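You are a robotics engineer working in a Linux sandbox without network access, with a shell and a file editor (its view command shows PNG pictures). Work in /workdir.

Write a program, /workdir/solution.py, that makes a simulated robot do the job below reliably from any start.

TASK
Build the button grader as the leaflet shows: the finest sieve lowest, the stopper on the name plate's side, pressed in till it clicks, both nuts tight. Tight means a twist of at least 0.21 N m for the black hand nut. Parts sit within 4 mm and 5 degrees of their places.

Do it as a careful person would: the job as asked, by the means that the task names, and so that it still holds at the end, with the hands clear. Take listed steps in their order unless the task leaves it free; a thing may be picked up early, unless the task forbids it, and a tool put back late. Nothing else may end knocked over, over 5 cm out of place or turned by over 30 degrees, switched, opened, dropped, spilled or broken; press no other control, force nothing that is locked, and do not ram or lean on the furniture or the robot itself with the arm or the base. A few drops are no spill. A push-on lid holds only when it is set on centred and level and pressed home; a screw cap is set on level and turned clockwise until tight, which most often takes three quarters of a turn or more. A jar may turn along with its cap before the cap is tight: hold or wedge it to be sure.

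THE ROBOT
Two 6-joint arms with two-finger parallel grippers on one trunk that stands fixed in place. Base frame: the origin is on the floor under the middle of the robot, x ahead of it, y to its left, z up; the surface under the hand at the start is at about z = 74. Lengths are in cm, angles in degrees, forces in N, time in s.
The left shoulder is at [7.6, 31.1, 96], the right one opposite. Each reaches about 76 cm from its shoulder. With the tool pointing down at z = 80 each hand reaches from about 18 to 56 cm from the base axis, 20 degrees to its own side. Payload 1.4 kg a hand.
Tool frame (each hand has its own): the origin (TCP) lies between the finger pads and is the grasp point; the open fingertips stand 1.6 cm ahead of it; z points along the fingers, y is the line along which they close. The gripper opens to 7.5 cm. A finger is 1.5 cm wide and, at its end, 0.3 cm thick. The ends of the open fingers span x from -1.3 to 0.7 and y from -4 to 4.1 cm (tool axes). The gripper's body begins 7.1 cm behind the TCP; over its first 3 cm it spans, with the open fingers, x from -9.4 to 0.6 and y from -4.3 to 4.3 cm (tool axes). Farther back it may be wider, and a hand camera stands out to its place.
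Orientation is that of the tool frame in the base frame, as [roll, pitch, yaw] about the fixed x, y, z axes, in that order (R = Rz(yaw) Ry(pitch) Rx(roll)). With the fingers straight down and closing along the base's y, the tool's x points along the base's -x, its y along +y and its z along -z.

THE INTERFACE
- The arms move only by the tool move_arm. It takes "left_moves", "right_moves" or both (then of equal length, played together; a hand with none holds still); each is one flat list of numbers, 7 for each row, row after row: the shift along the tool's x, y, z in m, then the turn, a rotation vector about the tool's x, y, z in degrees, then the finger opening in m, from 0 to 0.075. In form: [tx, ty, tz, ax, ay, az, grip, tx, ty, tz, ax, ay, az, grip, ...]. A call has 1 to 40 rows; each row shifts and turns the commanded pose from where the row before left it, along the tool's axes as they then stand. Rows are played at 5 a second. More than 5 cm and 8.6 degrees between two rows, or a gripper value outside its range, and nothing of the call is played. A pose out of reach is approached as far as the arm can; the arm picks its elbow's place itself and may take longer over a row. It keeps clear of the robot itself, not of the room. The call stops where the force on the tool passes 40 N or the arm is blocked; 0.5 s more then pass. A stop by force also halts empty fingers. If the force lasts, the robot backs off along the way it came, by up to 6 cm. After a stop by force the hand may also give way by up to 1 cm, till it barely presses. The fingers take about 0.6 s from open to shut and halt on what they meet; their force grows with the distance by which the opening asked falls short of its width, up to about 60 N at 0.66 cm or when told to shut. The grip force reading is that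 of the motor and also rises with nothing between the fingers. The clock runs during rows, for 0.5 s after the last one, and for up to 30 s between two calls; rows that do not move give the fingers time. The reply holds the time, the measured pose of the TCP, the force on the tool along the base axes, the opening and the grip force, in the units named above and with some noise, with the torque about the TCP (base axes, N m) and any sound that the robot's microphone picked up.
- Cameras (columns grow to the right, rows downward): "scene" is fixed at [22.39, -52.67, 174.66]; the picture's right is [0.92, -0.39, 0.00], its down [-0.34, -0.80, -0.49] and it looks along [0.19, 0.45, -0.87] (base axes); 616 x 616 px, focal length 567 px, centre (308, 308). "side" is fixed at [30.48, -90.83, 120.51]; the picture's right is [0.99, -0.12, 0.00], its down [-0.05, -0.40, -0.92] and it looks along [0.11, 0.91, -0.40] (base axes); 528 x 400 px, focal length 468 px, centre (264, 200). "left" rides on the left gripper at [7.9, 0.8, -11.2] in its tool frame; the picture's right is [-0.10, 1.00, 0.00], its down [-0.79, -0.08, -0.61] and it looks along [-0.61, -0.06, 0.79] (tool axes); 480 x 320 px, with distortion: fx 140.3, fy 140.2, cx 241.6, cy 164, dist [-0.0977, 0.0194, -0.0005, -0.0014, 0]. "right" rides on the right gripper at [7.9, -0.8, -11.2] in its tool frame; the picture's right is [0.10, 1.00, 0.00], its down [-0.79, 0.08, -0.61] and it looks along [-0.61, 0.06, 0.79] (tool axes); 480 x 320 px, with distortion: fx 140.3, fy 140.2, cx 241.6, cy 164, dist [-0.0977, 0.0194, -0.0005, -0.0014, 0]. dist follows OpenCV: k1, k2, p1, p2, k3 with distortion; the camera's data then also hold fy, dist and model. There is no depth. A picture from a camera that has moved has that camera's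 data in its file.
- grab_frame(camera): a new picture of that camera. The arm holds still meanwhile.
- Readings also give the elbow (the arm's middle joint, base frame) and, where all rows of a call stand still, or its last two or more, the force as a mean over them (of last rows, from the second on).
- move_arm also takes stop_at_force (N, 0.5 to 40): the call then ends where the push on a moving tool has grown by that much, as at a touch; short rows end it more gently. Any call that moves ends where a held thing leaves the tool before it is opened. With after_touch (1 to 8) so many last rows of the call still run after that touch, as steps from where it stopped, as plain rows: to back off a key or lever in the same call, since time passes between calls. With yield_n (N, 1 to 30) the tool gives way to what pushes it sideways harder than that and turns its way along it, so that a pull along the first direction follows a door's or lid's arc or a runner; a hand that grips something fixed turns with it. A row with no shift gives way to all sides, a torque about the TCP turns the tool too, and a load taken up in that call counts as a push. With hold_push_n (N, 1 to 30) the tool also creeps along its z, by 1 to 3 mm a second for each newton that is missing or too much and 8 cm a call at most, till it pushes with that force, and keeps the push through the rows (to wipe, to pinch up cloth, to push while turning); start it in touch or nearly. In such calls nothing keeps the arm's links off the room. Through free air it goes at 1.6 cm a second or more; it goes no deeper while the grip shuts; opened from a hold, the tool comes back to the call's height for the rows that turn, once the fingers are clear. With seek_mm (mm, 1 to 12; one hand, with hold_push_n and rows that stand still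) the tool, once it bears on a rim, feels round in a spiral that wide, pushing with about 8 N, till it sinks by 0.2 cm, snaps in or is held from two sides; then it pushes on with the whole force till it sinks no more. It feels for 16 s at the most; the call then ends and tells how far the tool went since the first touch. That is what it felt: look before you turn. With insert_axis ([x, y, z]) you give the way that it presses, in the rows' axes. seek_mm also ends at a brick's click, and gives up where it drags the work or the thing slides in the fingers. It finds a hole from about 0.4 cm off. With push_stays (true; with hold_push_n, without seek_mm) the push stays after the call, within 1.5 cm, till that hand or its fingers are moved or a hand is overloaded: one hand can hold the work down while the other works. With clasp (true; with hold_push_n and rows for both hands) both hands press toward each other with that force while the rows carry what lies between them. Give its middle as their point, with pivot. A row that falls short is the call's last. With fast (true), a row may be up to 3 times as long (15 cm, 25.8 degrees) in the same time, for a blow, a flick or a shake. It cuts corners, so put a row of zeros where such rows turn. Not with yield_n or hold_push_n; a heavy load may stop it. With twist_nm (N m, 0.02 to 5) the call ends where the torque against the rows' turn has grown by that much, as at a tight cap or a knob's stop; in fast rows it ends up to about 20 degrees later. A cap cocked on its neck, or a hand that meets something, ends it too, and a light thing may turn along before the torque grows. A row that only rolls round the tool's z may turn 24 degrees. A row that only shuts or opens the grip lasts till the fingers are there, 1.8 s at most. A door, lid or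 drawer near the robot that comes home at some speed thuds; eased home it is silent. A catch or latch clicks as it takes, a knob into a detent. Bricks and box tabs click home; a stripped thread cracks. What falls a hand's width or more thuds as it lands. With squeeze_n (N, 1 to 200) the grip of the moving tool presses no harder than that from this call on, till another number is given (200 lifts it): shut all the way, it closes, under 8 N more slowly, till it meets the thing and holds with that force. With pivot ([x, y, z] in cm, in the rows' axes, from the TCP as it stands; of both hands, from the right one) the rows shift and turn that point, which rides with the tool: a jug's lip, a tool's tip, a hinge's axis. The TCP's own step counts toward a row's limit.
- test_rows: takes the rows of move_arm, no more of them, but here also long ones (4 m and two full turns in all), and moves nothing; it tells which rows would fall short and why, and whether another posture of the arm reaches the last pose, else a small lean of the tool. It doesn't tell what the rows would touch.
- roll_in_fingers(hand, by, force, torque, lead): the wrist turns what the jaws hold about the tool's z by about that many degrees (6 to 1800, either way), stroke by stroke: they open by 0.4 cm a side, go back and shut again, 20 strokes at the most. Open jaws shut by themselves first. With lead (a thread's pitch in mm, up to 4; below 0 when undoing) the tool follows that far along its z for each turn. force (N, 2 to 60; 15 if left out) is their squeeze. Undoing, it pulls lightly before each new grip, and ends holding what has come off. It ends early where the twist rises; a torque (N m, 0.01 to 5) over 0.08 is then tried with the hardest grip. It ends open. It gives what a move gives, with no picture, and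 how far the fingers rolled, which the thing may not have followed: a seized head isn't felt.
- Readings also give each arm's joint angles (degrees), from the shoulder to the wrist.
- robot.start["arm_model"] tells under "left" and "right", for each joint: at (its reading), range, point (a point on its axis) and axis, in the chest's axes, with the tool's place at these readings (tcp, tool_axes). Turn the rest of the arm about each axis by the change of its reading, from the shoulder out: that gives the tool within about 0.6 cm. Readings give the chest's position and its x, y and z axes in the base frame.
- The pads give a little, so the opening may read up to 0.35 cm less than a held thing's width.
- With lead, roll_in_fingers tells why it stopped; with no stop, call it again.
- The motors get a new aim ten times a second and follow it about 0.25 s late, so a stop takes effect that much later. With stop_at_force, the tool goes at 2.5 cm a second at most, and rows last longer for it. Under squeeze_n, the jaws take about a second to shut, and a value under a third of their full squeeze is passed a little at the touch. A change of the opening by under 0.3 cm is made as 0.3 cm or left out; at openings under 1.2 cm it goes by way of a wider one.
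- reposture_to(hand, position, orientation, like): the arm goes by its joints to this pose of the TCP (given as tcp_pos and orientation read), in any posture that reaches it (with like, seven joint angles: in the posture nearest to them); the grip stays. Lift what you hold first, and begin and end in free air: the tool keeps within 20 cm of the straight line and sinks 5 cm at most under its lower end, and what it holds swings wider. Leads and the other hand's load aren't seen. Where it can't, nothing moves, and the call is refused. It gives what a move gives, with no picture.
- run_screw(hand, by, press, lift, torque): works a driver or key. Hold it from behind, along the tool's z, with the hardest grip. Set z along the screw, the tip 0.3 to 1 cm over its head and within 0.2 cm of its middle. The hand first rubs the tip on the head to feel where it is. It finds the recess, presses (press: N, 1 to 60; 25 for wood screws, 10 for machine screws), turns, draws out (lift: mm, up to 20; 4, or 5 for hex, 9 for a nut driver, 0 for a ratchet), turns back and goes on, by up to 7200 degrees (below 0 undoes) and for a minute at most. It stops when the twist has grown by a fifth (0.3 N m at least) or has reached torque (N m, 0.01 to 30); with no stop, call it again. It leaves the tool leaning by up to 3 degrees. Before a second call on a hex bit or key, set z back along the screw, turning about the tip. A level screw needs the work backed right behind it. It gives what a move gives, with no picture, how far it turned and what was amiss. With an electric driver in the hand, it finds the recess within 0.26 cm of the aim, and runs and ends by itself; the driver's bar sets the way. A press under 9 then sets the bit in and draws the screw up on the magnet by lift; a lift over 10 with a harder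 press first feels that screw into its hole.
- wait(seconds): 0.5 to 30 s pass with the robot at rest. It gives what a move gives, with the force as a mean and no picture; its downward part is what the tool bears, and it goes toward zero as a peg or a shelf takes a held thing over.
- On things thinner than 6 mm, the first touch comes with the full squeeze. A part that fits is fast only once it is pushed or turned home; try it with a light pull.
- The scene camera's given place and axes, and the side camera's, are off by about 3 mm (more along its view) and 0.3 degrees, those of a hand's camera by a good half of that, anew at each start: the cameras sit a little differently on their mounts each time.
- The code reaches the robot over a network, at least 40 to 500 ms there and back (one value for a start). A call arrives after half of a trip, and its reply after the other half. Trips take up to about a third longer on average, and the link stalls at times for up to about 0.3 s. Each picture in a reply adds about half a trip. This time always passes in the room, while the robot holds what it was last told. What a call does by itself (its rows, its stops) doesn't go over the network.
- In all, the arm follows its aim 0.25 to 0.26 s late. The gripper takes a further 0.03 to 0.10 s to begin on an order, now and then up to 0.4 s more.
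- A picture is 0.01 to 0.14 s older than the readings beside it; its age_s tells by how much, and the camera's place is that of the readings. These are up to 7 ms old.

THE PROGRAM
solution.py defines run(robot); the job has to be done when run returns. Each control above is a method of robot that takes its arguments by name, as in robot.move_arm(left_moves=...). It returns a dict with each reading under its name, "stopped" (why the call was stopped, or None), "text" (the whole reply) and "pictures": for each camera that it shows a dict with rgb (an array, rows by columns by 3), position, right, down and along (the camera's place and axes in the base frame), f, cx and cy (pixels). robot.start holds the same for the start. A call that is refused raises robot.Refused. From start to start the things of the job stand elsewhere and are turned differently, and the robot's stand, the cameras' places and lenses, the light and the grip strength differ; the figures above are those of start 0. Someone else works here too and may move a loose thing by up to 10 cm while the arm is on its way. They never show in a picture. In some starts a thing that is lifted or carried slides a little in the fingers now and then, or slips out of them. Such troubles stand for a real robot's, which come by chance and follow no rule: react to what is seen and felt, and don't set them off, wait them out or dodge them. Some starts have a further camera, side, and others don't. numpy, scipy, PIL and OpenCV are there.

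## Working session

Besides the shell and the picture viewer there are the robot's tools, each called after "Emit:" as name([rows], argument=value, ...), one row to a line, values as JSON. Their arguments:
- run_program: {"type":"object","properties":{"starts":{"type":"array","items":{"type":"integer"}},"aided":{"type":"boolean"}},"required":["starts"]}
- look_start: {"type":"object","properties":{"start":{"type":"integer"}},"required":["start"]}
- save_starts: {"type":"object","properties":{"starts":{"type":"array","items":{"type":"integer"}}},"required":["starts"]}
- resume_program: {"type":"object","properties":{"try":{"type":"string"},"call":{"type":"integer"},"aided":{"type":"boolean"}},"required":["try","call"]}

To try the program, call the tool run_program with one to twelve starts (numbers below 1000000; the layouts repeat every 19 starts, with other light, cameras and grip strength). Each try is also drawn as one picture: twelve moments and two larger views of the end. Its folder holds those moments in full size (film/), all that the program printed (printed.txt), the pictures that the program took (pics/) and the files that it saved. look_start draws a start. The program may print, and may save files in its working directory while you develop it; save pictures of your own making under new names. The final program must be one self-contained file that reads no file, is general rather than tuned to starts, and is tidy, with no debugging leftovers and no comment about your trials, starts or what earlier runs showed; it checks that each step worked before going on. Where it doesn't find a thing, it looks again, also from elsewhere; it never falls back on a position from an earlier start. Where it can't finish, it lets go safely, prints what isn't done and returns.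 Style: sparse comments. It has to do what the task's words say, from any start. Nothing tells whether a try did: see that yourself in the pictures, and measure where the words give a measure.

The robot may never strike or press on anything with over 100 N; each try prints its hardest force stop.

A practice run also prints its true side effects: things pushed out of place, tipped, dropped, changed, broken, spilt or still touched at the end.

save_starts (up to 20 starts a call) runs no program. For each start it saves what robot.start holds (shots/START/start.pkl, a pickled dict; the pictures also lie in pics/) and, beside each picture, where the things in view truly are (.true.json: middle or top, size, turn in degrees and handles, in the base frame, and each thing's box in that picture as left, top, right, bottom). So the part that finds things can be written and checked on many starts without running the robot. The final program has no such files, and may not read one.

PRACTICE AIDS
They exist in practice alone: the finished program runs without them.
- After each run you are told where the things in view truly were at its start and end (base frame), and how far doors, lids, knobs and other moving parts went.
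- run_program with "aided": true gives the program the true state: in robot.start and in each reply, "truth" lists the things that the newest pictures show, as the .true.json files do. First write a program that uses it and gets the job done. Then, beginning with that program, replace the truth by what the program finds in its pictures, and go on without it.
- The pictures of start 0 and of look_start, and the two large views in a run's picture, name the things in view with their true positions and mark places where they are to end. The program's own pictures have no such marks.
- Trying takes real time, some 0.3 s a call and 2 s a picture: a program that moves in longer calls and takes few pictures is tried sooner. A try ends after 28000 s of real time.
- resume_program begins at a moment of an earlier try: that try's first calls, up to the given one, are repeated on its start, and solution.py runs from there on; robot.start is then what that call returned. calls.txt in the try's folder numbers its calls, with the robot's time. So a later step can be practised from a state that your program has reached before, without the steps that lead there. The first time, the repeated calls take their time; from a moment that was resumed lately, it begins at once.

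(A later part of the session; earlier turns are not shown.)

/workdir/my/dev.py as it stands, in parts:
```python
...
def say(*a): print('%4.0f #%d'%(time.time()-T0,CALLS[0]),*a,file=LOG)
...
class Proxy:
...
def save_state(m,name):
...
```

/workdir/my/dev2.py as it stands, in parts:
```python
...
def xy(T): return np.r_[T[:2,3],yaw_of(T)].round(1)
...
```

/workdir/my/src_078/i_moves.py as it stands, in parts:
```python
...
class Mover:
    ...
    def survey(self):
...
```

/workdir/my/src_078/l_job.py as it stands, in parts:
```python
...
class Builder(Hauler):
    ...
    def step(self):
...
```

```bash
cd /workdir; cat my/dev2.py; cat > my/r5.py <<'E'
def run(robot):
    m=Builder(Proxy(robot))
    try:
        m.survey()
        save_state(m,'surveyed')
        for t in m.world.things: say(t.kind,xy(t.W))
        import pickle
        m.step()
    except Exception: say(traceback.format_exc());print(traceback.format_exc()[-300:])
E
./mk.sh my/r5.py; cat src/e_find.py
```

```text
def wrapm(cls,name,before=None,after=None):
    f=getattr(cls,name)
    def g(s,*a,**k):
        if before: before(s,*a,**k)
        r=f(s,*a,**k)
        if after: after(s,r,*a,**k)
        return r
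    setattr(cls,name,g)
def xy(T): return np.r_[T[:2,3],yaw_of(T)].round(1)
def tr(s,th):
    t=true_rel(s,th.kind,th.W[:3,3]+(0,0,th.shape.middle[2]))
    return '' if t is None else 'TRUE %s %s %s'%(t[0]-(0,0,th.shape.middle[2]),t[1],t[2])
def a_sight(s,r,arm,th,sigma,*c):
    rel=untwist(inv(s.base.W)@th.W) if th is not s.base else xy(th.W)
    say('  sight',th.kind,r.round(),'rel',rel,tr(s,th) if th is not s.base else xy(getattr(s,'tb',np.eye(4))),'hand' if arm.held is th else '', untwist(s.T0@th.T) if arm.held is th and hasattr(s,'T0') else '')
    if th is s.base: true_rel(s,'base')
wrapm(Handler,'sight',None,a_sight)
def b_pick(s,th,m): s.T0=m.place.T;say('pick',th.kind,xy(th.W),m.arm.name,'%.1f'%m.cost,m.pick.family)
wrapm(Handler,'pick',b_pick)
wrapm(Handler,'set_down',lambda s,a,W:say('set_down',xy(W)))
wrapm(Handler,'enter',lambda s,a,W:say('enter'),lambda s,r,a,W:(say('entered'),save_state(s,'in%d'%len(s.built))))
wrapm(Handler,'let_go',lambda s,a,p:say('let_go'))
wrapm(Handler,'best_detour',None,lambda s,r,*a:say('detour',a[0].kind,'%.1f'%r[0]))
wrapm(Hauler,'plan_pulls',None,lambda s,r,b:say('pulls',PULLS[r[0]].round().tolist(),r[1][0],r[1][-1],s.top_cost(r[1][[0,-1]])))
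wrapm(Hauler,'pull',None,lambda s,r,p,w:say('pulled',r,'wanted',w[-1],'got',xy(s.base.W)))
wrapm(Builder,'step',lambda s:(save_state(s,'step%d'%len(s.built)+('_%d'%s.setbacks if s.setbacks else '')),say('==',(SEATS+[('end',)])[len(s.built)][0])))
wrapm(Builder,'turn',None,lambda s,r,a,n,g,x,y,*p,**k:k.get('free') or say('  turn %.0f %.0f'%(x,y),a.torque,'lag',a.lag-a.lead[:,0],'h %.2f'%(n.W[2,3]-97.7)))
wrapm(Mover,'grip',None,lambda s,r,a,o,*k:o or say('  width',a.width))
wrapm(Handler,'check_hold',None,lambda s,r,arm,*a,**k:a_sight(s,r,arm,arm.held,0))
wrapm(Handler,'wiggle',lambda s,*a:say('wiggle'))
wrapm(Handler,'nest',lambda s,a,W:say('nest'),lambda s,r,a,W:say('nested'))
def b_reach(s,*a,**k): s.c0=CALLS[0]
def a_reach(s,r,arm,T,*a,**k): say('    reach',CALLS[0]-s.c0,'err',(arm.hand.W-T)[:3,3],'lead',*arm.lead.T)
wrapm(Mover,'reach',b_reach,a_reach)
def show_stack(s):
    t={x['name'].split()[0]:x for x in (s.robot.truth or []) if 'box' not in x['name']}
    if 'grader' not in t: return
    b=t['grader'];W=flat(*b['centre'][:2],TABLE,b['yaw']);n=[{'lid':'wooden'}.get(x.kind,x.kind) for x in s.built if x.kind in TRAYS+('lid',)]
    say('  stack true',xy(W),*[apply(inv(W),t[k]['centre'])[:2].round(1) for k in n if k in t],'est',*[(x.T[:2,3]-s.middle()).round(2) for x in s.built[:7]])
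wrapm(Hauler,'pull',None,lambda s,*a:show_stack(s))
wrapm(Handler,'centre',lambda s,*a:show_stack(s),lambda s,*a:show_stack(s))
wrapm(Handler,'centre',lambda s,*a:save_state(s,"cen%d"%CALLS[0]))
def all_true(s):
    s.robot.grab_frame(camera='scene')
    say('  truth',*['%s %s %s/%s;'%(t['name'].split()[-1] if 'sieve' not in t['name'] else t['name'].split()[0],np.round(t['centre'],1).tolist(),t['yaw'],t.get('tilt')) for t in (s.robot.truth or []) if 'box' not in t['name'] and (t.get('tilt') or 0)>4])
_init=Trouble.__init__
def _t(s,*a): say('TROUBLE',*a);Exception.__init__(s,*a)
Trouble.__init__=_t
wrapm(Builder,'recover',lambda s:(save_state(s,'rec%d'%CALLS[0]),say('recover')))
wrapm(World,'search',None,lambda s,r,k,*c:say('search',[x for x in KIT if len(s.all(x))<KIT[x]]))
wrapm(World,'free_fit',None,lambda s,r,k,*a:say('free_fit',k,'%.1f'%r.score,xy(r.thing.W),'z %.1f lean %.0f'%(r.thing.W[2,3],lean_of(r.thing.W))))
wrapm(Builder,'true_up',lambda s:show_stack(s),lambda s,r:show_stack(s))
wrapm(Hauler,'set_aside',lambda s,t,w:say('set_aside',t.kind))
def b_wd(s,arm,height=3.2): s.wd=arm.place
def a_wd(s,r,arm,height=3.2):
    d=arm.place-s.wd
    if d[2]<height-0.7 or abs(d[4])>2.2: say('WITHDRAW',height,d,'slack %.1f'%slack(arm.linkage.q))
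wrapm(Handler,'withdraw',b_wd,a_wd)
def b_tv(s,arm,T,opening=None): s.tv=(CALLS[0],arm.place,arm.width)
def a_tv(s,r,arm,T,opening=None):
    if CALLS[0]-s.tv[0]>1 and opening is not None: say('TRAVEL calls',CALLS[0]-s.tv[0],'from',s.tv[1],s.tv[2],'to',opening)
    if norm((arm.hand.W-T)[:3,3])>1.5: say('TRAVEL off',(arm.hand.W-T)[:3,3],'slack %.1f'%slack(arm.linkage.q))
wrapm(Mover,'travel',b_tv,a_tv)
wrapm(Handler,'turn_over',lambda s,t:say('turn_over',t.kind,untwist(t.W)))
wrapm(Builder,'look_closer',lambda s,t:say('look_closer',t.kind))
wrapm(World,'flat_fits',None,lambda s,r,k,*a:s.table is None or say('flat_fits',k,['%.2f/%.2f'%f[:2] for f in r[:4]]))
_judge=World.judge
def judge(s,kind,W,views,still,free=False):
    r=_judge(s,kind,W,views,still,free)
    if free and SHAPES[kind].radius<3: say('    judge %.2f %.2f'%r[:2],r.thing.W[:3,3],'axis',r.thing.W[:3,2])
    return r
World.judge=judge
wrapm(Hauler,'rake',lambda s,t:(save_state(s,'rake%d'%CALLS[0]),say('rake',xy(t.W))),lambda s,r,t:say('raked',s.arms['left'].place,s.arms['right'].place))


# ---------------------------------------------------------------- finding things

# Height of the top face, its paints, and the turn after which it looks the same.
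LOOKS = dict({kind: (3.0, (kind,), 90) for kind in TRAYS}, white=(3.0, ("white", "floor"), 90),
             base=(3.3, ("walnut", "frame"), 180), lid=(1.8, ("pine", "handle"), 180), bar=(1.2, ("bar",), 180),
             stopper=(2.1, ("orange",), 1), nut=(1.6, ("nut", "brass"), 1), buffer=(1.0, ("rubber",), 1))


@functools.lru_cache(None)
def stencils(kind, yaw, cell):
    """Seen from above: the weights of each paint of a thing, then of the table round it."""
    n = int((norm(SHAPES[kind].high[:2]) + 1.5) / cell)
    P, eye = grid(np.arange(-n, n + 1) * cell, np.arange(-n, n + 1) * cell, TABLE), np.array([0, 0, 3e3])
    paint = cast(eye, unit(P.reshape(-1, 3) - eye), [Body(flat(0, 0, TABLE, yaw), kind=kind)])[1].reshape(P.shape[:2])
    away = cv2.distanceTransform((paint == 0).astype(np.uint8), cv2.DIST_L2, 3) * cell
    masks = [paint == PAINT[name] for name in LOOKS[kind][1]] + [(away > 0.35) & (away < 1.25)]
    return np.float32([mask[::-1, ::-1] / mask.sum() for mask in masks])


def resemblance(view, kind, P, cell):
    """For each point of a grid: how much the picture looks like a thing there, at which yaw, and the view's say."""
    _, paints, period = LOOKS[kind]
    tone, shown = view.sample(P)
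    size = [fft.next_fast_len(n + 64, True) for n in shown.shape]
    maps = fft.rfft2(np.float32([likeness(tone, PAINT[name]) * shown for name in paints + ("table",)]).round(3), size)
    best, turn = np.zeros((2,) + shown.shape)
    for yaw in range(0, period, 6 if kind == "bar" else 10):
        weights = stencils(kind, yaw, cell)
        n = weights.shape[1] // 2
        *fills, margin = fft.irfft2(maps * fft.rfft2(weights, size), size)[:, n:n + P.shape[0], n:n + P.shape[1]]
        score = fills[0] * (0.5 + fills[-1] if len(fills) > 1 else 1) * (0.15 + margin)
        best, turn = np.maximum(best, score), np.where(score > best, yaw, turn)
    return best, turn, shown * (view.focal[0] / norm(P - view.camera.W[:3, 3])) ** 2


def candidates(views, kind, others, count):
    """Likely places of a kind of thing, each with the view that shows it; those on which the views agree come first."""
    cell = 0.45 if SHAPES[kind].radius > 3 else 0.3
    P = grid(np.arange(10, 92, cell), np.arange(-62, 82, cell), TABLE + LOOKS[kind][0])
    scores, turns, says = np.stack([resemblance(view, kind, P, cell) for view in views], 1)
    for body in others:
        scores[:, (np.abs(apply(inv(body.W), P)[..., :2]) < body.shape.high[:2] + 0.5).all(-1)] = 0
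    agreed = (says * [cv2.dilate(score, np.ones((9, 9))) for score in scores]).sum(0) / (says.sum(0) + 5)
    found = []
    for view, score, turn in zip(views, scores * agreed, turns):
        for _ in range(count):
            k = np.unravel_index(score.argmax(), score.shape)
            if score[k] > 0.003:
                found.append((score[k], view, flat(*P[k][:2], TABLE, turn[k])))
            score[norm(P - P[k]) < 1 + SHAPES[kind].high[1]] = 0
    return [entry[1:] for entry in sorted(found, key=lambda entry: -entry[0])]


def unexplained(view, kind, scene, table):
    """For every other pixel: the depth of the known scene, and how much better a kind of thing suits its colour."""
    tone, P, eye = tones(view.rgb[::2, ::2]) - view.light, view.rays(2), view.camera.W[:3, 3]
    depth, paint, slope = view.expect(P, scene)
    own = np.max([likeness(tone, PAINT[name], s) for name in LOOKS[kind][1] for s in (0, 0.5, 1)], 0)
    own *= lookup(table, eye + unit(P - eye) * depth[..., None]) > 0
    return depth, cv2.GaussianBlur(own - likeness(tone, paint, slope), (3, 3), 0)


def tumbled(views, kind, still, table, start):
    """Poses at any height and lean in which a thing covers unexplained colour, bred from random ones near the start."""
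    shape, random = SHAPES[kind], np.random.default_rng(len(still))
    core = random.uniform(shape.low, shape.high, (3000, 3))
    core = core[np.any([(core @ normals.T < offsets - 0.15).all(1) for normals, offsets, paint in shape.solids
                        if list(PAINTS)[paint] in LOOKS[kind][1]], 0)][:70]
    charts = [(view, *unexplained(view, kind, still, table)) for view in views]

    def worth(places, turns):
        P = places[:, None] + core @ turns.transpose(0, 2, 1)
        total = -20 * np.maximum(TABLE - P[..., 2], 0)
        for view, depth, gain in charts:
            uv = view.project(P)
            v, u = np.moveaxis(np.clip(np.round(uv[..., ::-1] / 2).astype(int), 0, np.array(gain.shape) - 1), -1, 0)
            total += gain[v, u] * view.inside(uv) * (norm(P - view.camera.W[:3, 3]) < depth[v, u] + 0.5)
        return total.mean(1) - 0.1 * np.maximum(norm(places[:, :2] - start[:2]) - 15, 0)

    def turning(count, sigma):
        return Rotation.from_rotvec(random.normal(0, sigma, (count, 3)), degrees=True).as_matrix()

    places = np.c_[random.normal(start[:2], 8, (30000, 2)), TABLE + np.minimum(random.exponential(5, 30000), 24)]
    turns = turning(30000, (22, 22, 0)) @ turning(30000, (0, 0, 180))
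    values = np.concatenate([worth(places[k:k + 3000], turns[k:k + 3000]) for k in range(0, 30000, 3000)])
    best = np.argsort(-values)[:60]
    places, turns, values = places[best], turns[best], values[best]
    for sigma in np.geomspace(2, 0.15, 30):
        near = np.repeat(places, 30, 0) + random.normal(0, sigma * 0.6, (1800, 3))
        turned = turning(1800, 6 * sigma) @ np.repeat(turns, 30, 0)
        brood = worth(near, turned).reshape(60, 30)
        better, child = brood.max(1) > values, np.arange(60) * 30 + brood.argmax(1)
        places[better], turns[better], values[better] = near[child[better]], turned[child[better]], brood.max(1)[better]
    found = []
    for k in np.argsort(-values):
        if all(norm(places[k] - W[:3, 3]) + 0.1 * norm(rotvec(turns[k].T @ W[:3, :3])[:2]) > 2 for W in found):
            found.append(pose(places[k], turns[k]))
    return found[:5]
```

Emit:
run_program(starts=[221], aided=true)

```text
start 221: the program ran to its end; ended at 126 s after 60 calls; force stops 0; side effects: none; picture: runs/079_start221/film.png
truly, at the start (base frame, cm): grader base middle [48.7, 6.1, 86.4], turned -83.0 degrees; white catch pan middle [55.7, 46.4, 75.5], turned 11.0 degrees; red sieve middle [60.6, -18.3, 75.5], turned 0.0 degrees; yellow sieve middle [37.3, 26.0, 75.5], turned -90.0 degrees; green sieve middle [60.7, -33.7, 75.5], turned -139.0 degrees; blue sieve middle [37.0, 43.0, 75.5], turned 70.0 degrees; black sieve middle [40.3, -19.1, 75.5], turned -102.0 degrees; wooden lid middle [57.0, 27.7, 75.5], turned -78.0 degrees; cross bar middle [31.0, 0.4, 74.6], turned -99.0 degrees; rubber buffer middle [33.8, -35.7, 74.5], turned -12.0 degrees; rubber buffer middle [52.3, -46.4, 74.5], turned -98.0 degrees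; orange stopper middle [65.1, 2.8, 75.1], turned -9.0 degrees; black hand nut middle [34.1, -31.0, 74.8], turned 110.0 degrees; black hand nut middle [46.1, -38.0, 74.8], turned 54.0 degrees
truly, at the end (base frame, cm): grader base middle [48.7, 6.1, 86.4], turned -83.0 degrees; white catch pan middle [48.8, 6.0, 78.8], turned -83.0 degrees; red sieve middle [60.6, -18.3, 75.5], turned 0.0 degrees; yellow sieve middle [37.3, 26.0, 75.5], turned -90.0 degrees; green sieve middle [60.7, -33.7, 75.5], turned -139.0 degrees; blue sieve middle [37.0, 43.0, 75.5], turned 70.0 degrees; black sieve middle [40.3, -19.1, 75.5], turned -102.0 degrees; wooden lid middle [57.0, 27.7, 75.5], turned -78.0 degrees; cross bar middle [31.0, 0.4, 74.6], turned -99.0 degrees; rubber buffer middle [33.8, -35.7, 74.5], turned -12.0 degrees; rubber buffer middle [52.3, -46.4, 74.5], turned -98.0 degrees; orange stopper middle [65.1, 2.8, 75.1], turned -9.0 degrees; black hand nut middle [34.1, -31.0, 74.8], turned 110.0 degrees; black hand nut middle [46.1, -38.0, 74.8], turned 54.0 degrees; leaflet middle [83.8, -0.4, 87.3], turned -85.0 degrees
```

```bash
cd /workdir; cut -c1-200 runs/079_start221/log.txt; cat runs/078_start221/pics/006_left.json; echo; cat runs/079_start221/pics/006_left.json; ls my; sed -n 1,60p src/f_arm.py
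```

```text
   2 #1 search ['yellow', 'base', 'lid', 'bar', 'stopper', 'nut', 'buffer']
  38 #30 search []
  39 #30 STATE surveyed
  39 #30 red [ 60.5 -18.5  -1. ]
  39 #30 green [ 60.3 -33.9  40.5]
  39 #30 blue [38.8 43.  74.1]
  39 #30 black [ 40.  -19.1  77. ]
  39 #30 white [57.1 47.5 14.8]
  39 #30 yellow [40.7 25.6  4.6]
  39 #30 base [ 52.7   6.6 -79.1]
  39 #30 lid [ 60.3  29.1 -73.7]
  39 #30 bar [35.  -0.4 84.6]
  39 #30 stopper [65.4  2.8  0. ]
  39 #30 nut [ 45.5 -38.1   0. ]
  39 #30 nut [ 33.6 -30.9   0. ]
  39 #30 buffer [ 33.3 -35.7  -0. ]
  39 #30 buffer [ 51.7 -46.5  -0. ]
  39 #30 STATE step0
  39 #30 == white
  40 #30 pick white [57.1 47.5 14.8] left 1.5 (20, -1, 0)
  44 #32   sight white [370. 283.] rel [-39.4   11.33  -0.07  -0.05   0.27  94.94] TRUE [-39.15  11.86   0.  ] 94.0 0  
  45 #33     reach 1 err [-0.15  0.06 -0.04] lead [ 0.07  0.02 -0.02 -0.08 -0.07  0.07] [0.37 0.67 0.58 0.49 0.37 0.3 ]
  46 #34   sight white [356. 265.] rel [-39.29  11.43  -0.07  -0.06   0.25  94.71] TRUE [-39.15  11.86   0.  ] 94.0 0  
  46 #35     reach 1 err [-0.03 -0.08 -0.03] lead [ 0.07  0.03 -0.07 -0.04  0.    0.07] [0.37 0.67 0.55 0.48 0.33 0.3 ]
  47 #37   width 0.74
  47 #38   sight white [326. 240.] rel [-39.08  11.46  -0.08  -0.11   0.16  94.41] TRUE [-39.05  11.85   0.  ] 94.0 0  
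  49 #40   sight white [326. 219.] rel [-39.09  11.34   3.4   -0.1    0.26  94.66] TRUE [-38.96  11.74   3.5 ] 94.0 0 hand [-0.01 -0.15  0.06  0.02 -0.12 -0.01]
  49 #40 nest
  57 #44   sight white [371. 240.] rel [ 0.29  0.21  5.53  0.   -0.41 -0.55] TRUE [0.42 0.15 5.3 ] -1.0 1 hand [ 0.04 -0.12  0.06  0.12 -0.32  0.08]
  58 #47     reach 3 err [-0.01  0.02  0.17] lead [ 0.07  0.1  -0.1   0.08  0.03 -0.07] [0.37 0.77 0.57 0.56 0.32 0.34]
  60 #49   sight white [333. 200.] rel [-0.34 -0.3   5.08 -3.09  3.2  -0.57] TRUE [-0.12 -0.19  4.9 ] -1.0 5 hand [ 0.01 -0.11  0.06  0.1  -0.22  0.05]
  64 #53   sight white [320. 210.] rel [ 0.03  0.09  3.56  0.37 -0.71  0.07] TRUE [0.11 0.09 3.4 ] 0.0 1 hand [ 0.02 -0.12  0.07  0.15 -0.43 -0.02]
  64 #53 wiggle
  68 #56   sight white [351. 220.] rel [ 0.07  0.01  3.47  0.09 -0.66  0.18] TRUE [0.11 0.09 3.3 ] 0.0 0 hand [ 0.01 -0.13  0.08  0.14 -0.72 -0.03]
  68 #56 STATE cen56
  68 #56   stack true [ 48.7   6.1 -83. ] est
  68 #56   stack true [ 48.7   6.1 -83. ] est
  68 #56 nested
  68 #56 let_go
  70 #60   sight white [407. 250.] rel [ 0.    0.04  3.45 -0.11 -0.8   0.48] TRUE [0.11 0.09 3.3 ] 0.0 0  
{"position": [15.14, 30.77, 111.19], "right": [0.0946, 0.9955, 0.0097], "down": [0.7209, -0.0753, 0.689], "along": [0.6865, -0.0582, -0.7248], "f": 140.3, "cx": 241.6, "cy": 164.0, "fy": 140.2, "dist": [-0.0977, 0.0194, -0.0005, -0.0014, 0], "model": "radial", "age_s": 0.048}
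{"position": [15.05, 30.76, 111.15], "right": [0.0968, 0.9953, 0.0092], "down": [0.7197, -0.0765, 0.6901], "along": [0.6875, -0.0602, -0.7237], "f": 140.3, "cx": 241.6, "cy": 164.0, "fy": 140.2, "dist": [-0.0977, 0.0194, -0.0005, -0.0014, 0], "model": "radial", "age_s": 0.049}B.pkl
G.pkl
R_hand.pkl
R_scene.pkl
a.png
b.png
c.png
cams.pkl
cams7.pkl
cand.py
chk.py
dev.py
dev2.py
drops.txt
e1.py
e2.py
e3.py
e4.py
e5.py
e6.py
e7.py
e8.py
e9.py
ed.py
en.py
err.pkl
final_053.py
final_074.py
final_078.py
fl.py
kin.py
kin0.py
leaf16.png
leaf3.png
lg.py
lg.sh
lib0.py
m_left.png
m_right.png
m_scene.png
m_side.png
mont.py
o.png
off.py
p.png
p2.png
plot.py
r1.py
r2.py
r3.py
r4.py
r5.py
r6.py
r7.py
res.sh
s0_13.pkl
show.py
sl.py
src_032
src_034
src_041
src_045
src_048
src_050
src_052
src_057
src_067
src_067b
src_068
src_069
src_074
src_078
src_ctx3
stop.pkl
sv.py
sv2.py
t1.py
t10.py
t11.py
t12.py
t13.py
t14.py
t15.py
t16.py
t17.py
t18.py
t19.py
t2.py
t20.py
t21.py
t22.py
t23.py
t24.py
t25.py
t26.py
t27.py
t28.py
t29.py
t3.py
t4.py
t5.py
t6.py
t7.py
t8.py
t9.py
tab.py
u1.py
u2.py
u3.py
u4.py
u5.py
u6.py
u7.py
u8.py
u9.py
v1.py
vis0.py
w1.py
x.png
x1.py
x2.py
x3.py
x4.py
x5.py
x6.py
x7.py
xb.py
y1.py
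y2.py
y3.py
y4.py
y5.py
y6.py
y7.py
z1.py
z10.py
z2.py
z3.py
z4.py
z5.py
z6.py
z6b.py
z7.py
z8.py
z9.py


# ---------------------------------------------------------------- an arm with soft, sticking joints

STICKING = np.array([0.42, 0.65, 0.5, 0.38, 0.35, 0.36])
JITTER = np.array([0.1, 0.18, 0.24, 0.2, 0.14, 0.12])
JOINT_SETS = np.array(list(itertools.product((0, 1), repeat=6)))
STIFFNESS = np.radians([80, 80, 80, 10, 10, 10])
BACKLASH = 0.18
WEIGHTS = dict(dict.fromkeys(TRAYS, 1.2), lid=1.0, bar=1.2)
WOBBLE = np.array([0.08] * 3 + [0.15] * 3)
STRIDE = np.array([2.6, 2.6, 2.2, 6.5, 5.0, 5.0])
ARM_BALLS = [(1, (0, 0, 20), 4.5), (2, (0, 0, 0), 5.0), (2, (3, 0, 3), 4.7)] + [(2, (x, 0, 6), 5.0) for x in range(6, 23, 3)] \
    + [(2, (24.5, 0, 6), 4.8), (3, (3.7, 0, 0), 4.2), (3, (4, 0, 3.5), 4.2), (3, (7.4, 0, 3.5), 4.2), (3, (7.2, 0, 7.3), 3.6),
       (4, (0, 0, 0), 4.2)]


@functools.lru_cache(None)
def tool_balls(width):
    """Balls (x, y, z, radius) that fill the gripper and its camera."""
    balls = [(-4.4, 0, z, 3.4) for z in (-12, -15)] + [(0.5, 0, -12.5, 1.6), (3, 0, -13, 1.5), (5.5, 0, -13, 1.5)]
    balls += [(8.5, y, -12, 1.7) for y in (-0.8, 0.8)]
    balls += [(x, y, -8.5, 1.5) for x in (-8.1, -5.6, -3.2, -0.7) for y in (-2.9, -1, 1, 2.9)]
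    for z, r in ((1.35, 0.25), (0.3, 0.35), (-1, 0.5), (-2.4, 0.7), (-4, 0.95), (-5.8, 1.15)):
        far = max(-1.3 - 1.2 * (1.6 - z), -9.4) + r
        balls += [(x, s * (width / 2 + r), z, r) for x in np.linspace(far, 0.7 - r, 2 + int(-far / 2)) for s in (1, -1)]
    return np.array(balls)


def read_pose(reply, name):
    return pose(reply[name + "_tcp_pos"], Rotation.from_euler("xyz", reply[name + "_orientation"], degrees=True).as_matrix())


class Arm:
    def __init__(self, name, belief, start):
        self.name, self.belief, self.side = name, belief, 1 if name == "left" else -1
        self.origin = pose(np.round(start["chest position"]) + (6, 30 * self.side, 0))
        self.shoulder = Body(self.origin @ twist(np.array([0, 0, 0, 0, -0.8, 0])))
        self.linkage = Linkage(self.shoulder)
        self.hand = Body(parent=self.linkage)
        self.command = read_pose(start, name)
        self.camera = Body(inv(self.command) @ camera_pose(start["pictures"][name]), self.hand)
        belief.reset(self.shoulder, (1.2, 0.4, 0.3, 0.3, 0.6, 0.3))
        belief.reset(self.linkage, (0.4, 0.5, 0.7, 3, 2, 3, 0, 0.03, 0.03, 0.2, 0.4, 0))
        belief.reset(self.hand, WOBBLE)
        belief.reset(self.camera, [0.17] * 3 + [0.2] * 3)
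        self.linkage.set(joint_angles(inv(self.origin) @ self.command))
        self.pushing, self.grip, self.last_grip, self.held, self.failed = np.zeros(6), 7.5, 7.5, None, []
        self.adrift, self.trail = False, np.zeros((0, 6))
        self.forget()
        self.read(start)

    def read(self, reply, route=()):
        """Takes in a reply; the first joint's link trails its motor by a backlash."""
        before = self.linkage.q
        q = joint_angles(inv(self.origin) @ read_pose(reply, self.name))
        turn = before[0]
        if len(route):
            turn = route[-1][0]
        q[0] = np.clip(turn, q[0] - BACKLASH, q[0] + BACKLASH)
```

```bash
cd /workdir; cat my/off.py; echo ------; cat my/sv.py; echo ------; cat my/sv2.py; echo -----; sed -n 60,125p src/f_arm.py; cat src/d_vision.py
```

```text
import pickle,time,sys,glob,json
for f in sorted(glob.glob('/workdir/src/*.py')): exec(compile(open(f).read(),f,'exec'))
np.set_printoptions(precision=2,suppress=True,linewidth=170)
NAME={'grader base':'base','white catch pan':'white','wooden lid':'lid','cross bar':'bar','rubber buffer':'buffer','orange stopper':'stopper','black hand nut':'nut'}
def true_things(truths):
    o={}
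    for truth in truths:
      for t in truth:
        k=NAME.get(t['name'],t['name'].split()[0])
        if k in SHAPES and 'box' not in t['name']: o[(k,tuple(t['centre']))]=Body(flat(*t['centre'][:2],TABLE,t['yaw']),None,k)
    return list(o.values())
def draw(e,k=2):
    im=cv2.resize(e.view.rgb[:,:,::-1].astype(np.uint8),None,fx=k,fy=k,interpolation=cv2.INTER_CUBIC)
    if len(e.owner):
      W=np.array([b.W for b in e.bodies])[e.owner];uv=e.view.project(np.einsum('nij,nj->ni',W[:,:3,:3],e.local)+W[:,:3,3])
      for u,h in zip(uv,e.match):
        cv2.circle(im,tuple(int(round(((x+.5)*k-.5)*16)) for x in u),12,(0,255,0) if h>.5 else (0,255,255) if h>.15 else (0,0,255),-1,cv2.LINE_AA,4)
    return im
def load(k,run='007'): return pickle.load(open('/workdir/runs/%s_start%d/log.pkl'%(run,k),'rb'))
def truth_builder(k):
    class Rb: start=pickle.load(open('/workdir/shots/%d/start.pkl'%k,'rb'))
    m=Builder(Rb);w=m.world;tr=[json.load(open(f)) for f in glob.glob('/workdir/shots/%d/pics/*.true.json'%k)]
    w.things=true_things([t if isinstance(t,list) else t['things'] for t in tr])
    for b in w.things: w.belief.reset(b,FLAT)
    m.base=w.all('base')[0]
    return m
def load_state(path):
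    class U(pickle.Unpickler):
        def persistent_load(s,p): return SHAPES[p[1]] if p[0]=='shape' else globals()[p[1]]
    m=object.__new__(Builder);n,d=U(open(path,'rb')).load();m.__dict__.update(d)
    for a in m.arms.values(): a.__dict__.setdefault("failed",[]);a.__dict__.setdefault("trail",np.zeros((0,6)));a.__dict__.setdefault("adrift",False)
    return m
def xy(T): return np.r_[T[:2,3],yaw_of(T)].round(1)
from PIL import Image
def picture(run,call,cam):
    calls=[int(l.split()[0]) for l in open('/workdir/runs/%s/calls.txt'%run) if 'grab_frame' in l]
    files=sorted((f for f in glob.glob('/workdir/runs/%s/pics/*.png'%run) if '/000_' not in f),key=lambda f:int(f.split('/')[-1].split('_')[0]))
    f=files[calls.index(call)][:-4];assert f.endswith(cam),f
    p=json.load(open(f+'.json'));p['rgb']=np.array(Image.open(f+'.png').convert('RGB'));return p
def put_arm(m,run,call,cam,width=None):
    """sets the arm to where it stood for that picture"""
    a=m.arms[cam];C=pose((7.9,0.8*a.side,-11.2),np.eye(3))
    st=pickle.load(open('/workdir/shots/0/start.pkl','rb'));C=inv(read_pose(st,cam))@camera_pose(st['pictures'][cam])
    T=camera_pose(picture(run,call,cam))@inv(C)
    a.read({cam+'_tcp_pos':T[:3,3],cam+'_orientation':Rotation.from_matrix(T[:3,:3]).as_euler('xyz',degrees=True),cam+'_gripper_width':width or a.width,cam+'_torque':[0,0,0]})
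def fake_look(m,run,call,cam,width=None):
    if cam in m.arms: put_arm(m,run,call,cam,width)
    class R:
        def grab_frame(camera): return {'pictures':{cam:picture(run,call,cam)}}
    m.world.robot=R
    return m.world.look(cam)
def frames_of(run):
    calls=[int(l.split()[0]) for l in open('/workdir/runs/%s/calls.txt'%run) if 'grab_frame' in l]
    files=sorted((f for f in glob.glob('/workdir/runs/%s/pics/*.png'%run) if '/000_' not in f),key=lambda f:int(f.split('/')[-1].split('_')[0]))
    return [(c,f.split('_')[-1][:-4]) for c,f in zip(calls,files)]
------
# replay the survey of runs offline
exec(open('/workdir/my/off.py').read())
for run in sys.argv[1:]:
    k=int(run.split('start')[1]);t0=time.time()
    class Rb: start=pickle.load(open('/workdir/shots/%d/start.pkl'%k,'rb'))
    m=Builder(Rb);w=m.world;T=truth_builder(k).world.things;large=[q for q in KIT if SHAPES[q].radius>3 and q!='bar']
    F=frames_of(run)[:14];S={}
    j=World.judge
    def judge(s,kind,*a):
        r=j(s,kind,*a);S.setdefault(kind,[]).append(r);return r
    for n,(c,cam) in enumerate(F):
        fake_look(m,run,c,cam)
        if n==0 or len(w.things)<3: w.search(large,1)
    World.judge=judge;w.search(KIT,13);World.judge=j
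    for th in w.all('base')+w.all('lid'): w.turn_round(th,w.recall(13))
    def near(b): return min([o for o in T if o.kind==b.kind],key=lambda o:norm(o.T[:3,3]-b.T[:3,3]),default=b)
    bad=[(b.kind,xy(b.W).tolist()) for b in w.things if norm((near(b).T-b.T)[:3,3])>1.6 or b.shape.radius>3 and abs(wrap(yaw_of(b.T)-yaw_of(near(b).T),dict(base=360,lid=360,bar=180).get(b.kind,90)))>5]
    print(run,'%.0fs'%(time.time()-t0),'missing',[q for q in KIT if len(w.all(q))<KIT[q]],'bad',bad,'|',*['%s %s'%(q,' '.join('%.1f%s'%(s,'' if norm((near(b).T-b.T)[:3,3])<1.6 else 'x') for s,b in v if s>0.5)) for q,v in S.items()],flush=True)
------
exec(open('/workdir/my/off.py').read())
rows=[]
for run in sys.argv[2:]:
    k=int(run.split('start')[1]);t0=time.time();kind=sys.argv[1]
    class Rb: start=pickle.load(open('/workdir/shots/%d/start.pkl'%k,'rb'))
    m=Builder(Rb);w=m.world;T=truth_builder(k).world.things;large=[q for q in KIT if SHAPES[q].radius>3 and q!='bar']
    F=frames_of(run)[:14]
    for n,(c,cam) in enumerate(F):
        fake_look(m,run,c,cam)
        if n==0 or len(w.things)<3: w.search(large,1)
    w.search([q for q in KIT if q!=kind],13)
    views=w.recall(13);tt=[t for t in T if t.kind==kind];print(run,[xy(t.W) for t in tt])
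    P=[(0,views.index(v),W) for v,W in candidates(views,kind,w.standing,3)]
    print('  ',*['%d(%.0f,%.0f)%s'%(n,*W[:2,3],'*' if min(norm((t.W-W)[:3,3]) for t in tt)<2.5 else '') for s,n,W in P[:20]])
    for t in tt:
        ims=[]
        for v,h in sorted(views,key=lambda e:blur(e[0],t.W))[:4]+views[-1:]:
            b=Body(t.W,kind=kind);r=w.fit_alone(b,[(v,h)],w.standing);uv=v.project(b.W[:3,3]+(0,0,1));n=int(np.clip(3*t.shape.radius/blur(v,t.W),16,200))
            ims.append(cv2.resize(cv2.getRectSubPix(v.rgb,(n,n),tuple(map(float,uv))),(120,120),interpolation=cv2.INTER_NEAREST));print('    %.2f %.1f %.1f'%(blur(v,t.W),*r),end='')
        print();rows.append(np.hstack(ims))
rows+=[0*rows[0]]*(len(rows)%2)
Image.fromarray(np.uint8(np.vstack([np.hstack(rows[i:i+2]) for i in range(0,len(rows),2)]).clip(0,255))).save('/tmp/a.png')
-----
        q[0] = np.clip(turn, q[0] - BACKLASH, q[0] + BACKLASH)
        keep = np.exp(-norm(q - before) / 25 - 0.1 * (len(route) > 0))
        self.hand.T = twist(keep * untwist(self.hand.T))
        self.belief.loosen(self.hand, WOBBLE * np.sqrt(1 - keep ** 2), keep)
        self.linkage.set(q)
        self.width, self.torque = reply[self.name + "_gripper_width"], np.array(reply[self.name + "_torque"])
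        self.hand.shape = gripper_shape(round(self.width, 1))

    @property
    def place(self):
        return coordinates(self.hand.W)

    @property
    def lag(self):
        """How far the joints stand behind their command."""
        return joint_angles(inv(self.origin) @ self.command) - self.linkage.q

    def rough_angles(self, T):
        return joint_angles(inv(self.shoulder.W) @ T @ inv(self.hand.T))

    def angles(self, T):
        """The joint readings at which the tool is truly at T."""
        return self.linkage.read_angles(self.rough_angles(T))

    def jacobian(self, point):
        """Shift of a point that rides on the tool, and turn, for a degree of each joint."""
        motion = self.linkage.motion()[:, :6]
        return np.vstack([motion[:3] + np.cross(motion[3:].T, point).T, np.degrees(motion[3:])])

    def lead_for(self, q, force):
        """By how much the command must lead each joint for the tool to bear its load and push with this force."""
        frames = link_frames(q)
        axes = np.stack([frame[..., :3, axis] for frame, axis in zip(frames, AXES)], -2)
        points = np.stack([frame[..., :3, 3] for frame in frames[:6]], -2)
        moments = np.cross(frames[6][..., None, :3, 3] - points, force)
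        if self.held:
            moments += np.cross((frames[6] @ self.held.T)[..., None, :3, 3] - points, WEIGHTS.get(self.held.kind, 0.15) * UP)
        return (axes * moments).sum(-1) / 100 / STIFFNESS

    def give(self, q, push):
        """How far the command must lie beyond the tool for a push downward."""
        return norm((link_frames(q + self.lead_for(q, -push * UP))[-1] - link_frames(q)[-1])[..., :3, 3])

    def trim(self, T, weights):
        """Joint angles that come near T by moving only the joints that gain more than they jitter, and the error now."""
        J = self.jacobian((self.held or self.hand).W[:3, 3]) * np.array(weights)[:, None]
        error = J @ (self.angles(T) - self.linkage.q)
        some = J * JOINT_SETS[:, None]
        steps = np.linalg.solve(some.transpose(0, 2, 1) @ some + 5e-4 * np.eye(6), (error @ some)[..., None])[..., 0]
        cost = norm(steps @ J.T - error) ** 2 + 5e-4 * norm(steps) ** 2 + JOINT_SETS @ (norm(J.T) * JITTER) ** 2
        return self.linkage.q + steps[cost.argmin()], norm(error)

    def frames(self, q):
        return [self.shoulder.W @ frame for frame in link_frames(self.linkage.true_angles(q))]

    def limbs(self, q):
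        return [Body(frame, shape=shape) for frame, shape in zip(self.frames(q)[1:], LIMBS)]

    def balls(self, q, width, load=None):
        frames, tool = self.frames(q), tool_balls(round(width, 1))
        if load is not None:
            tool = np.vstack([tool, np.c_[load, np.zeros(len(load))]])
        links = np.stack([frames[k][..., :3, :] @ np.r_[centre, 1] for k, centre, _ in ARM_BALLS], -2)
        hand = np.einsum("...ij,nj->...ni", frames[-1][..., :3, :3], tool[:, :3]) + frames[-1][..., None, :3, 3]
        return np.concatenate([links, hand], -2), np.r_[[ball[2] for ball in ARM_BALLS], tool[:, 3]]



# ---------------------------------------------------------------- fitting shapes to pictures

OPPONENT = np.array([[1 / 3, 1 / 3, 1 / 3], [1.2, -1.2, 0], [-0.75, -0.75, 1.5]])


def tones(rgb):
    """Lightness, redness and blueness, in which a change of light is only a shift."""
    return np.log(np.maximum(rgb, 0) + 12.0) @ OPPONENT.T


def shade(paint, slope):
    return SIDE_TONE[paint] + (TOP_TONE - SIDE_TONE)[paint] * np.clip(slope, 0, 1)[..., None]


def likeness(tone, paint, slope=1.0):
    return np.exp(-0.5 * (((tone - shade(paint, np.asarray(slope))) / TONE_SPREAD[paint]) ** 2).sum(-1))


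def camera_pose(picture):
    u, _, vt = np.linalg.svd(np.c_[picture["right"], picture["down"], picture["along"]])
    return pose(picture["position"], u @ vt)


class View:
    def __init__(self, picture, camera):
        self.camera, self.light, self.robot = camera, np.zeros(3), []
        self.rgb = np.asarray(picture["rgb"], np.float32)
        self.focal = np.array([picture["f"], picture.get("fy", picture["f"])])
        self.centre = np.array([picture["cx"], picture["cy"]]) - 0.5
        self.dist = np.asarray(picture.get("dist", np.zeros(5)), float)

    def lens(self, Q):
        x = np.clip(Q[..., :2] / np.maximum(Q[..., 2:], 1e-3), -9, 9)
        a, b, k = x[..., :1], x[..., 1:], self.dist
        r = a * a + b * b
        skew = np.concatenate([2 * k[2] * a * b + k[3] * (r + 2 * a * a), k[2] * (r + 2 * b * b) + 2 * k[3] * a * b], -1)
        return (x * (1 + k[0] * r + k[1] * r * r + k[4] * r ** 3) + skew) * self.focal + self.centre

    def project(self, P):
        return self.lens(apply(inv(self.camera.W), P))

    def inside(self, uv):
        return ((uv > 3) & (uv < np.array(self.rgb.shape[1::-1]) - 4)).all(-1)

    def pixels(self, uv):
        uv = uv.astype(np.float32)
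        return cv2.remap(self.rgb, uv[..., 0], uv[..., 1], cv2.INTER_CUBIC, borderMode=cv2.BORDER_REPLICATE)

    def sample(self, P):
        """The tones at a grid of points in the room, and which of them lie in the picture."""
        Q = apply(inv(self.camera.W), P)
        uv = self.lens(Q)
        return tones(self.pixels(uv)) - self.light, self.inside(uv) & (Q[..., 2] > 1.5)

    def rays(self, step):
        """A point on the line of sight of every so many pixels."""
        uv = grid(np.arange(0.0, self.rgb.shape[0], step), np.arange(0.0, self.rgb.shape[1], step), 0)[..., 1::-1]
        x = cv2.undistortPoints(((uv - self.centre) / self.focal).reshape(-1, 1, 2), np.eye(3), self.dist)[:, 0]
        return apply(self.camera.W, np.c_[x, np.ones(len(x))]).reshape(*uv.shape[:2], 3)

    def expect(self, P, scene):
        """Distance, paint and slope of what the picture should show in the direction of each point."""
        eye = self.camera.W[:3, 3]
        return [x.reshape(P.shape[:-1]) for x in cast(eye, unit(P.reshape(-1, 3) - eye), scene + self.robot)]

    def bare_table(self, P, scene):
        return self.expect(P, scene)[1] == PAINT["table"]

    def measure_light(self, scene):
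        self.light = np.zeros(3)
        P = grid(np.arange(33.0, 63), np.arange(-48.0, 56), TABLE)
        tone, shown = self.sample(P)
        tone = tone[shown & self.bare_table(P, scene)]
        self.light = np.median(tone, 0) if len(tone) > 30 else np.median(tones(self.rgb[:100]), (0, 1))

    def prefers(self, scene, other, body):
        """By how much the colours round a body agree better with one scene than with another, and on how many pixels."""
        eye, middle, s = self.camera.W[:3, 3], apply(body.W, body.shape.middle), np.linspace(-1, 1, 60)
        P = middle + grid(s, s, 0) @ np.linalg.svd((middle - eye)[None])[2][::-1] * body.shape.radius
        tone, shown = self.sample(P)
        (_, paint, slope), (_, paint2, slope2) = self.expect(P[shown], scene), self.expect(P[shown], other)
        gain = (likeness(tone[shown], paint, slope) - likeness(tone[shown], paint2, slope2))[paint != paint2]
        area = (self.focal[0] * body.shape.radius / 30 / norm(middle - eye)) ** 2
        return np.array([gain.sum(), len(gain)]) * area


def grid(xs, ys, z):
    return np.stack(np.broadcast_arrays(xs[:, None], ys[None], float(z)), -1)


def cast(eye, rays, scene):
    """Distance, paint and upward slope of the face that each ray meets first."""
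    depth = np.where(rays[:, 2] < -1e-3, (TABLE - eye[2]) / np.minimum(rays[:, 2], -1e-3), 1e4)
    paint, slope = np.zeros(len(rays), int), np.ones(len(rays))
    for body in scene:
        W, shape = body.W, body.shape
        origin, local = apply(inv(W), eye), rays @ W[:3, :3]
        middle = shape.middle - origin
        near = np.flatnonzero(middle @ middle - (local @ middle) ** 2 < shape.radius ** 2)
        for normals, offsets, own in shape.solids if len(near) else ():
            rate = local[near] @ normals.T + 1e-12
            crossing = (offsets - normals @ origin) / rate
            entries = np.where(rate < 0, crossing, -1e9)
            entry = entries.max(1)
            hit = (entry > 0) & (entry < depth[near]) & (entry < np.where(rate > 0, crossing, 1e9).min(1))
            k = near[hit]
            depth[k], paint[k], slope[k] = entry[hit], own, normals[entries[hit].argmax(1)] @ W[2, :3]
    return depth, paint, slope


class Edges:
    """Points on the edges of bodies that a view should show, and the like edges near them in its picture."""

    def __init__(self, view, bodies, scene, reach):
        self.view, self.bodies = view, bodies
        lens = view.camera.W
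        eye, found = lens[:3, 3], []
        for k, body in enumerate(bodies):
            shape, W = body.shape, body.W
            sight = apply(inv(W), eye) - shape.points
            a, b = (sight * shape.face_a).sum(1) > 0, (sight * shape.face_b).sum(1) > 0
            chosen = np.flatnonzero((a != b) | (a & b & ((shape.face_a * shape.face_b).sum(1) < 0.5)))
            local, step = shape.points[chosen], shape.steps[chosen] @ W[:3, :3].T
            P = apply(W, local)
            uv = view.project(P)
            run = view.project(P + 0.1 * step) - uv
            keep = view.inside(uv) & ((P - eye) @ lens[:3, 2] > 1.5) & (shape.rank[chosen] < norm(run) * 4)
            found.append(np.c_[np.full(len(P), k), local, P, step, uv, unit(run)[:, ::-1] * (-1, 1)][keep])
        owner, local, P, step, uv, across = np.split(np.vstack(found), (1, 4, 7, 10, 12), 1)
        side = unit(np.cross(P - eye, step))
        scale = ((view.project(P + 0.01 * side) - uv) * across).sum(1) / 0.01 + 1e-9
        half = 0.5 * side / scale[:, None]
        depth, paint, slope = view.expect(np.array([P - half, P + half]), scene)
        expected = shade(paint, slope)
        contrast, rod = expected[1] - expected[0], (paint == PAINT["rod"]).sum(0) == 1
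        keep = (depth.min(0) > norm(P - eye) - 0.25 - 3 / np.abs(scale)) & ((norm(contrast) > 0.12) | rod) \
            & (paint != PAINT["robot"]).all(0)
        self.owner, self.local, self.uv, self.across = owner[keep, 0].astype(int), local[keep], uv[keep], across[keep]
        self.match = np.zeros(keep.sum())
        if keep.any():
            self.search(contrast[keep], paint[:, keep], rod[keep], reach)

    def search(self, contrast, paint, rod, reach):
        s = np.arange(-reach - 2, reach + 2.01, 0.5)
        across = self.across[:, None]
        line, along = self.uv[:, None] + s[:, None] * across, across[..., ::-1] * (1, -1)
        profile = sum(self.view.pixels(line + k * along) for k in (-0.8, 0, 0.8)) / 3
        steep, tone, s = norm(profile[:, 4:-2] - profile[:, 2:-4]), tones(profile), s[4:-4]
        weight = np.where(SHINY[paint].any(0)[:, None, None], (0.3, 1, 1), 1.0)
        seen, wanted = (tone[:, 7:-1] - tone[:, 1:-7]) * weight, contrast[:, None] * weight
        agreement = (unit(seen) * unit(wanted)).sum(-1)
        in_shadow = np.where((paint[0] == paint[1])[:, None], -0.7 * agreement, -1)
        like = np.clip((np.maximum(agreement, in_shadow) - 0.35) / 0.45, 0, 1) \
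            * np.clip((norm(seen) / (norm(wanted) + 1e-6) - 0.12) / 0.33, 0, 1)
        before, here, after = steep[:, :-2], steep[:, 1:-1], steep[:, 2:]
        quality = np.where(rod[:, None], 0.6, like) * np.clip((here - 3) / 12, 0, 1) * ((here > before) & (here >= after))
        offset = s + 0.25 * np.clip((before - after) / np.minimum(before - 2 * here + after, -1e-6), -1, 1)
        best = np.argsort(-quality * (1 - 0.3 * np.abs(s) / reach), 1)[:, :3]
        self.offset, self.quality = np.take_along_axis(offset, best, 1), np.take_along_axis(quality, best, 1)

    def equations(self, spread):
        """For each body: normal equations for its motion against the camera."""
        if not len(self.owner):
            return
        W = np.array([body.W for body in self.bodies])[self.owner]
        P = np.einsum("nij,nj->ni", W[:, :3, :3], self.local) + W[:, :3, 3]
        uv = self.view.project(P[:, None] + 0.01 * np.eye(4)[:, 1:])
        x = ((uv - self.uv[:, None]) * self.across[:, None]).sum(-1)
        gradient, error = (x[:, 1:] - x[:, :1]) / 0.01, x[:, :1] - self.offset
        belief = self.quality * np.exp(-0.5 * (error / spread) ** 2)
        weight = self.quality * belief / (belief.sum(1, keepdims=True) + 0.25) / (1.6 * spread) ** 2
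        self.match = (np.minimum(2 * self.quality, 1) * np.exp(-0.5 * error ** 2)).max(1)
        rows = np.c_[gradient, np.cross(P, gradient)]
        for k in np.unique(self.owner):
            own = self.owner == k
            yield self.bodies[k], rows[own].T @ (rows * weight.sum(1)[:, None])[own], rows[own].T @ (weight * error).sum(1)[own]

    def support(self, body):
        """How many edge points of the body should show, and how many of them do."""
        own = self.owner == self.bodies.index(body)
        return np.array([own.sum(), self.match[own].sum()])


class Belief:
    """A Kalman filter over the places of all things and the errors of arms and cameras."""

    def __init__(self):
        self.slots, self.cov = {}, np.zeros((0, 0))

    def reset(self, body, sigma):
        if body not in self.slots:
            self.slots[body] = slice(len(self.cov), len(self.cov) + body.size)
            self.cov = np.pad(self.cov, (0, body.size))
        self.loosen(body, sigma, 0.0)

    def loosen(self, body, sigma, keep=1.0, about=None):
        """Adds doubt along and about the body's axes, or those of another body."""
        k, ways = self.slots[body], np.diag(sigma)
        if about:
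            ways = np.linalg.solve(body.motion(), about.motion()) @ ways
        self.cov[k] *= keep
        self.cov[:, k] *= keep
        self.cov[k, k] += ways @ ways.T

    def coupling(self, body, other, motions):
        J = np.zeros((6, len(self.cov)))
        for sign, chain in ((1, body.chain()), (-1, other.chain() if other else ())):
            for link in chain:
                if link in self.slots:
                    if link not in motions:
                        motions[link] = link.motion()
                    J[:, self.slots[link]] += sign * motions[link]
        return J

    def doubt(self, body, other=None):
        """Standard deviations of a body's pose against another, in its own axes."""
        J = np.linalg.solve(body.motion(), self.coupling(body, other, {}))
        return np.sqrt(np.abs(np.diag(J @ self.cov @ J.T)))

    def shift(self, x):
        for body, k in self.slots.items():
            if np.abs(x[k]).max() > 1e-9:
                body.nudge(x[k])

    def fit(self, views, bodies, scene, reaches):
        """Moves everything till the edges of the bodies lie on those in the pictures; returns their support."""
        n = len(self.cov)
        moved, eye, slack = np.zeros(n), np.eye(n), np.diag(np.square([0.015] * 3 + [0.1] * 3))
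        for reach in reaches:
            edges = [Edges(view, bodies, scene, reach) for view in views]
            for spread in np.geomspace(0.7 * reach, max(0.2 * reach, 0.5), 4):
                H, g, motions = np.zeros((n, n)), np.zeros(n), {}
                for seen in edges:
                    for body, A, b in seen.equations(spread):
                        J = self.coupling(body, seen.view.camera, motions)
                        wanted, got = seen.support(body)
                        trust = 1.0 if reach > reaches[-1] else np.clip(got / wanted / 0.2 - 1, 0, 1)
                        soften = trust * np.linalg.inv(np.eye(6) + A @ motions[body] @ slack @ motions[body].T)
                        H, g = H + J.T @ soften @ A @ J, g + J.T @ soften @ b
                total = self.cov @ np.linalg.solve(eye + H @ self.cov, H @ moved - g)
                self.shift(total - moved)
                moved = total
        cov = np.linalg.solve(eye + self.cov @ H, self.cov)
        self.cov, self.edges = (cov + cov.T) / 2, edges
        return {body: sum(seen.support(body) for seen in edges) for body in bodies}
```

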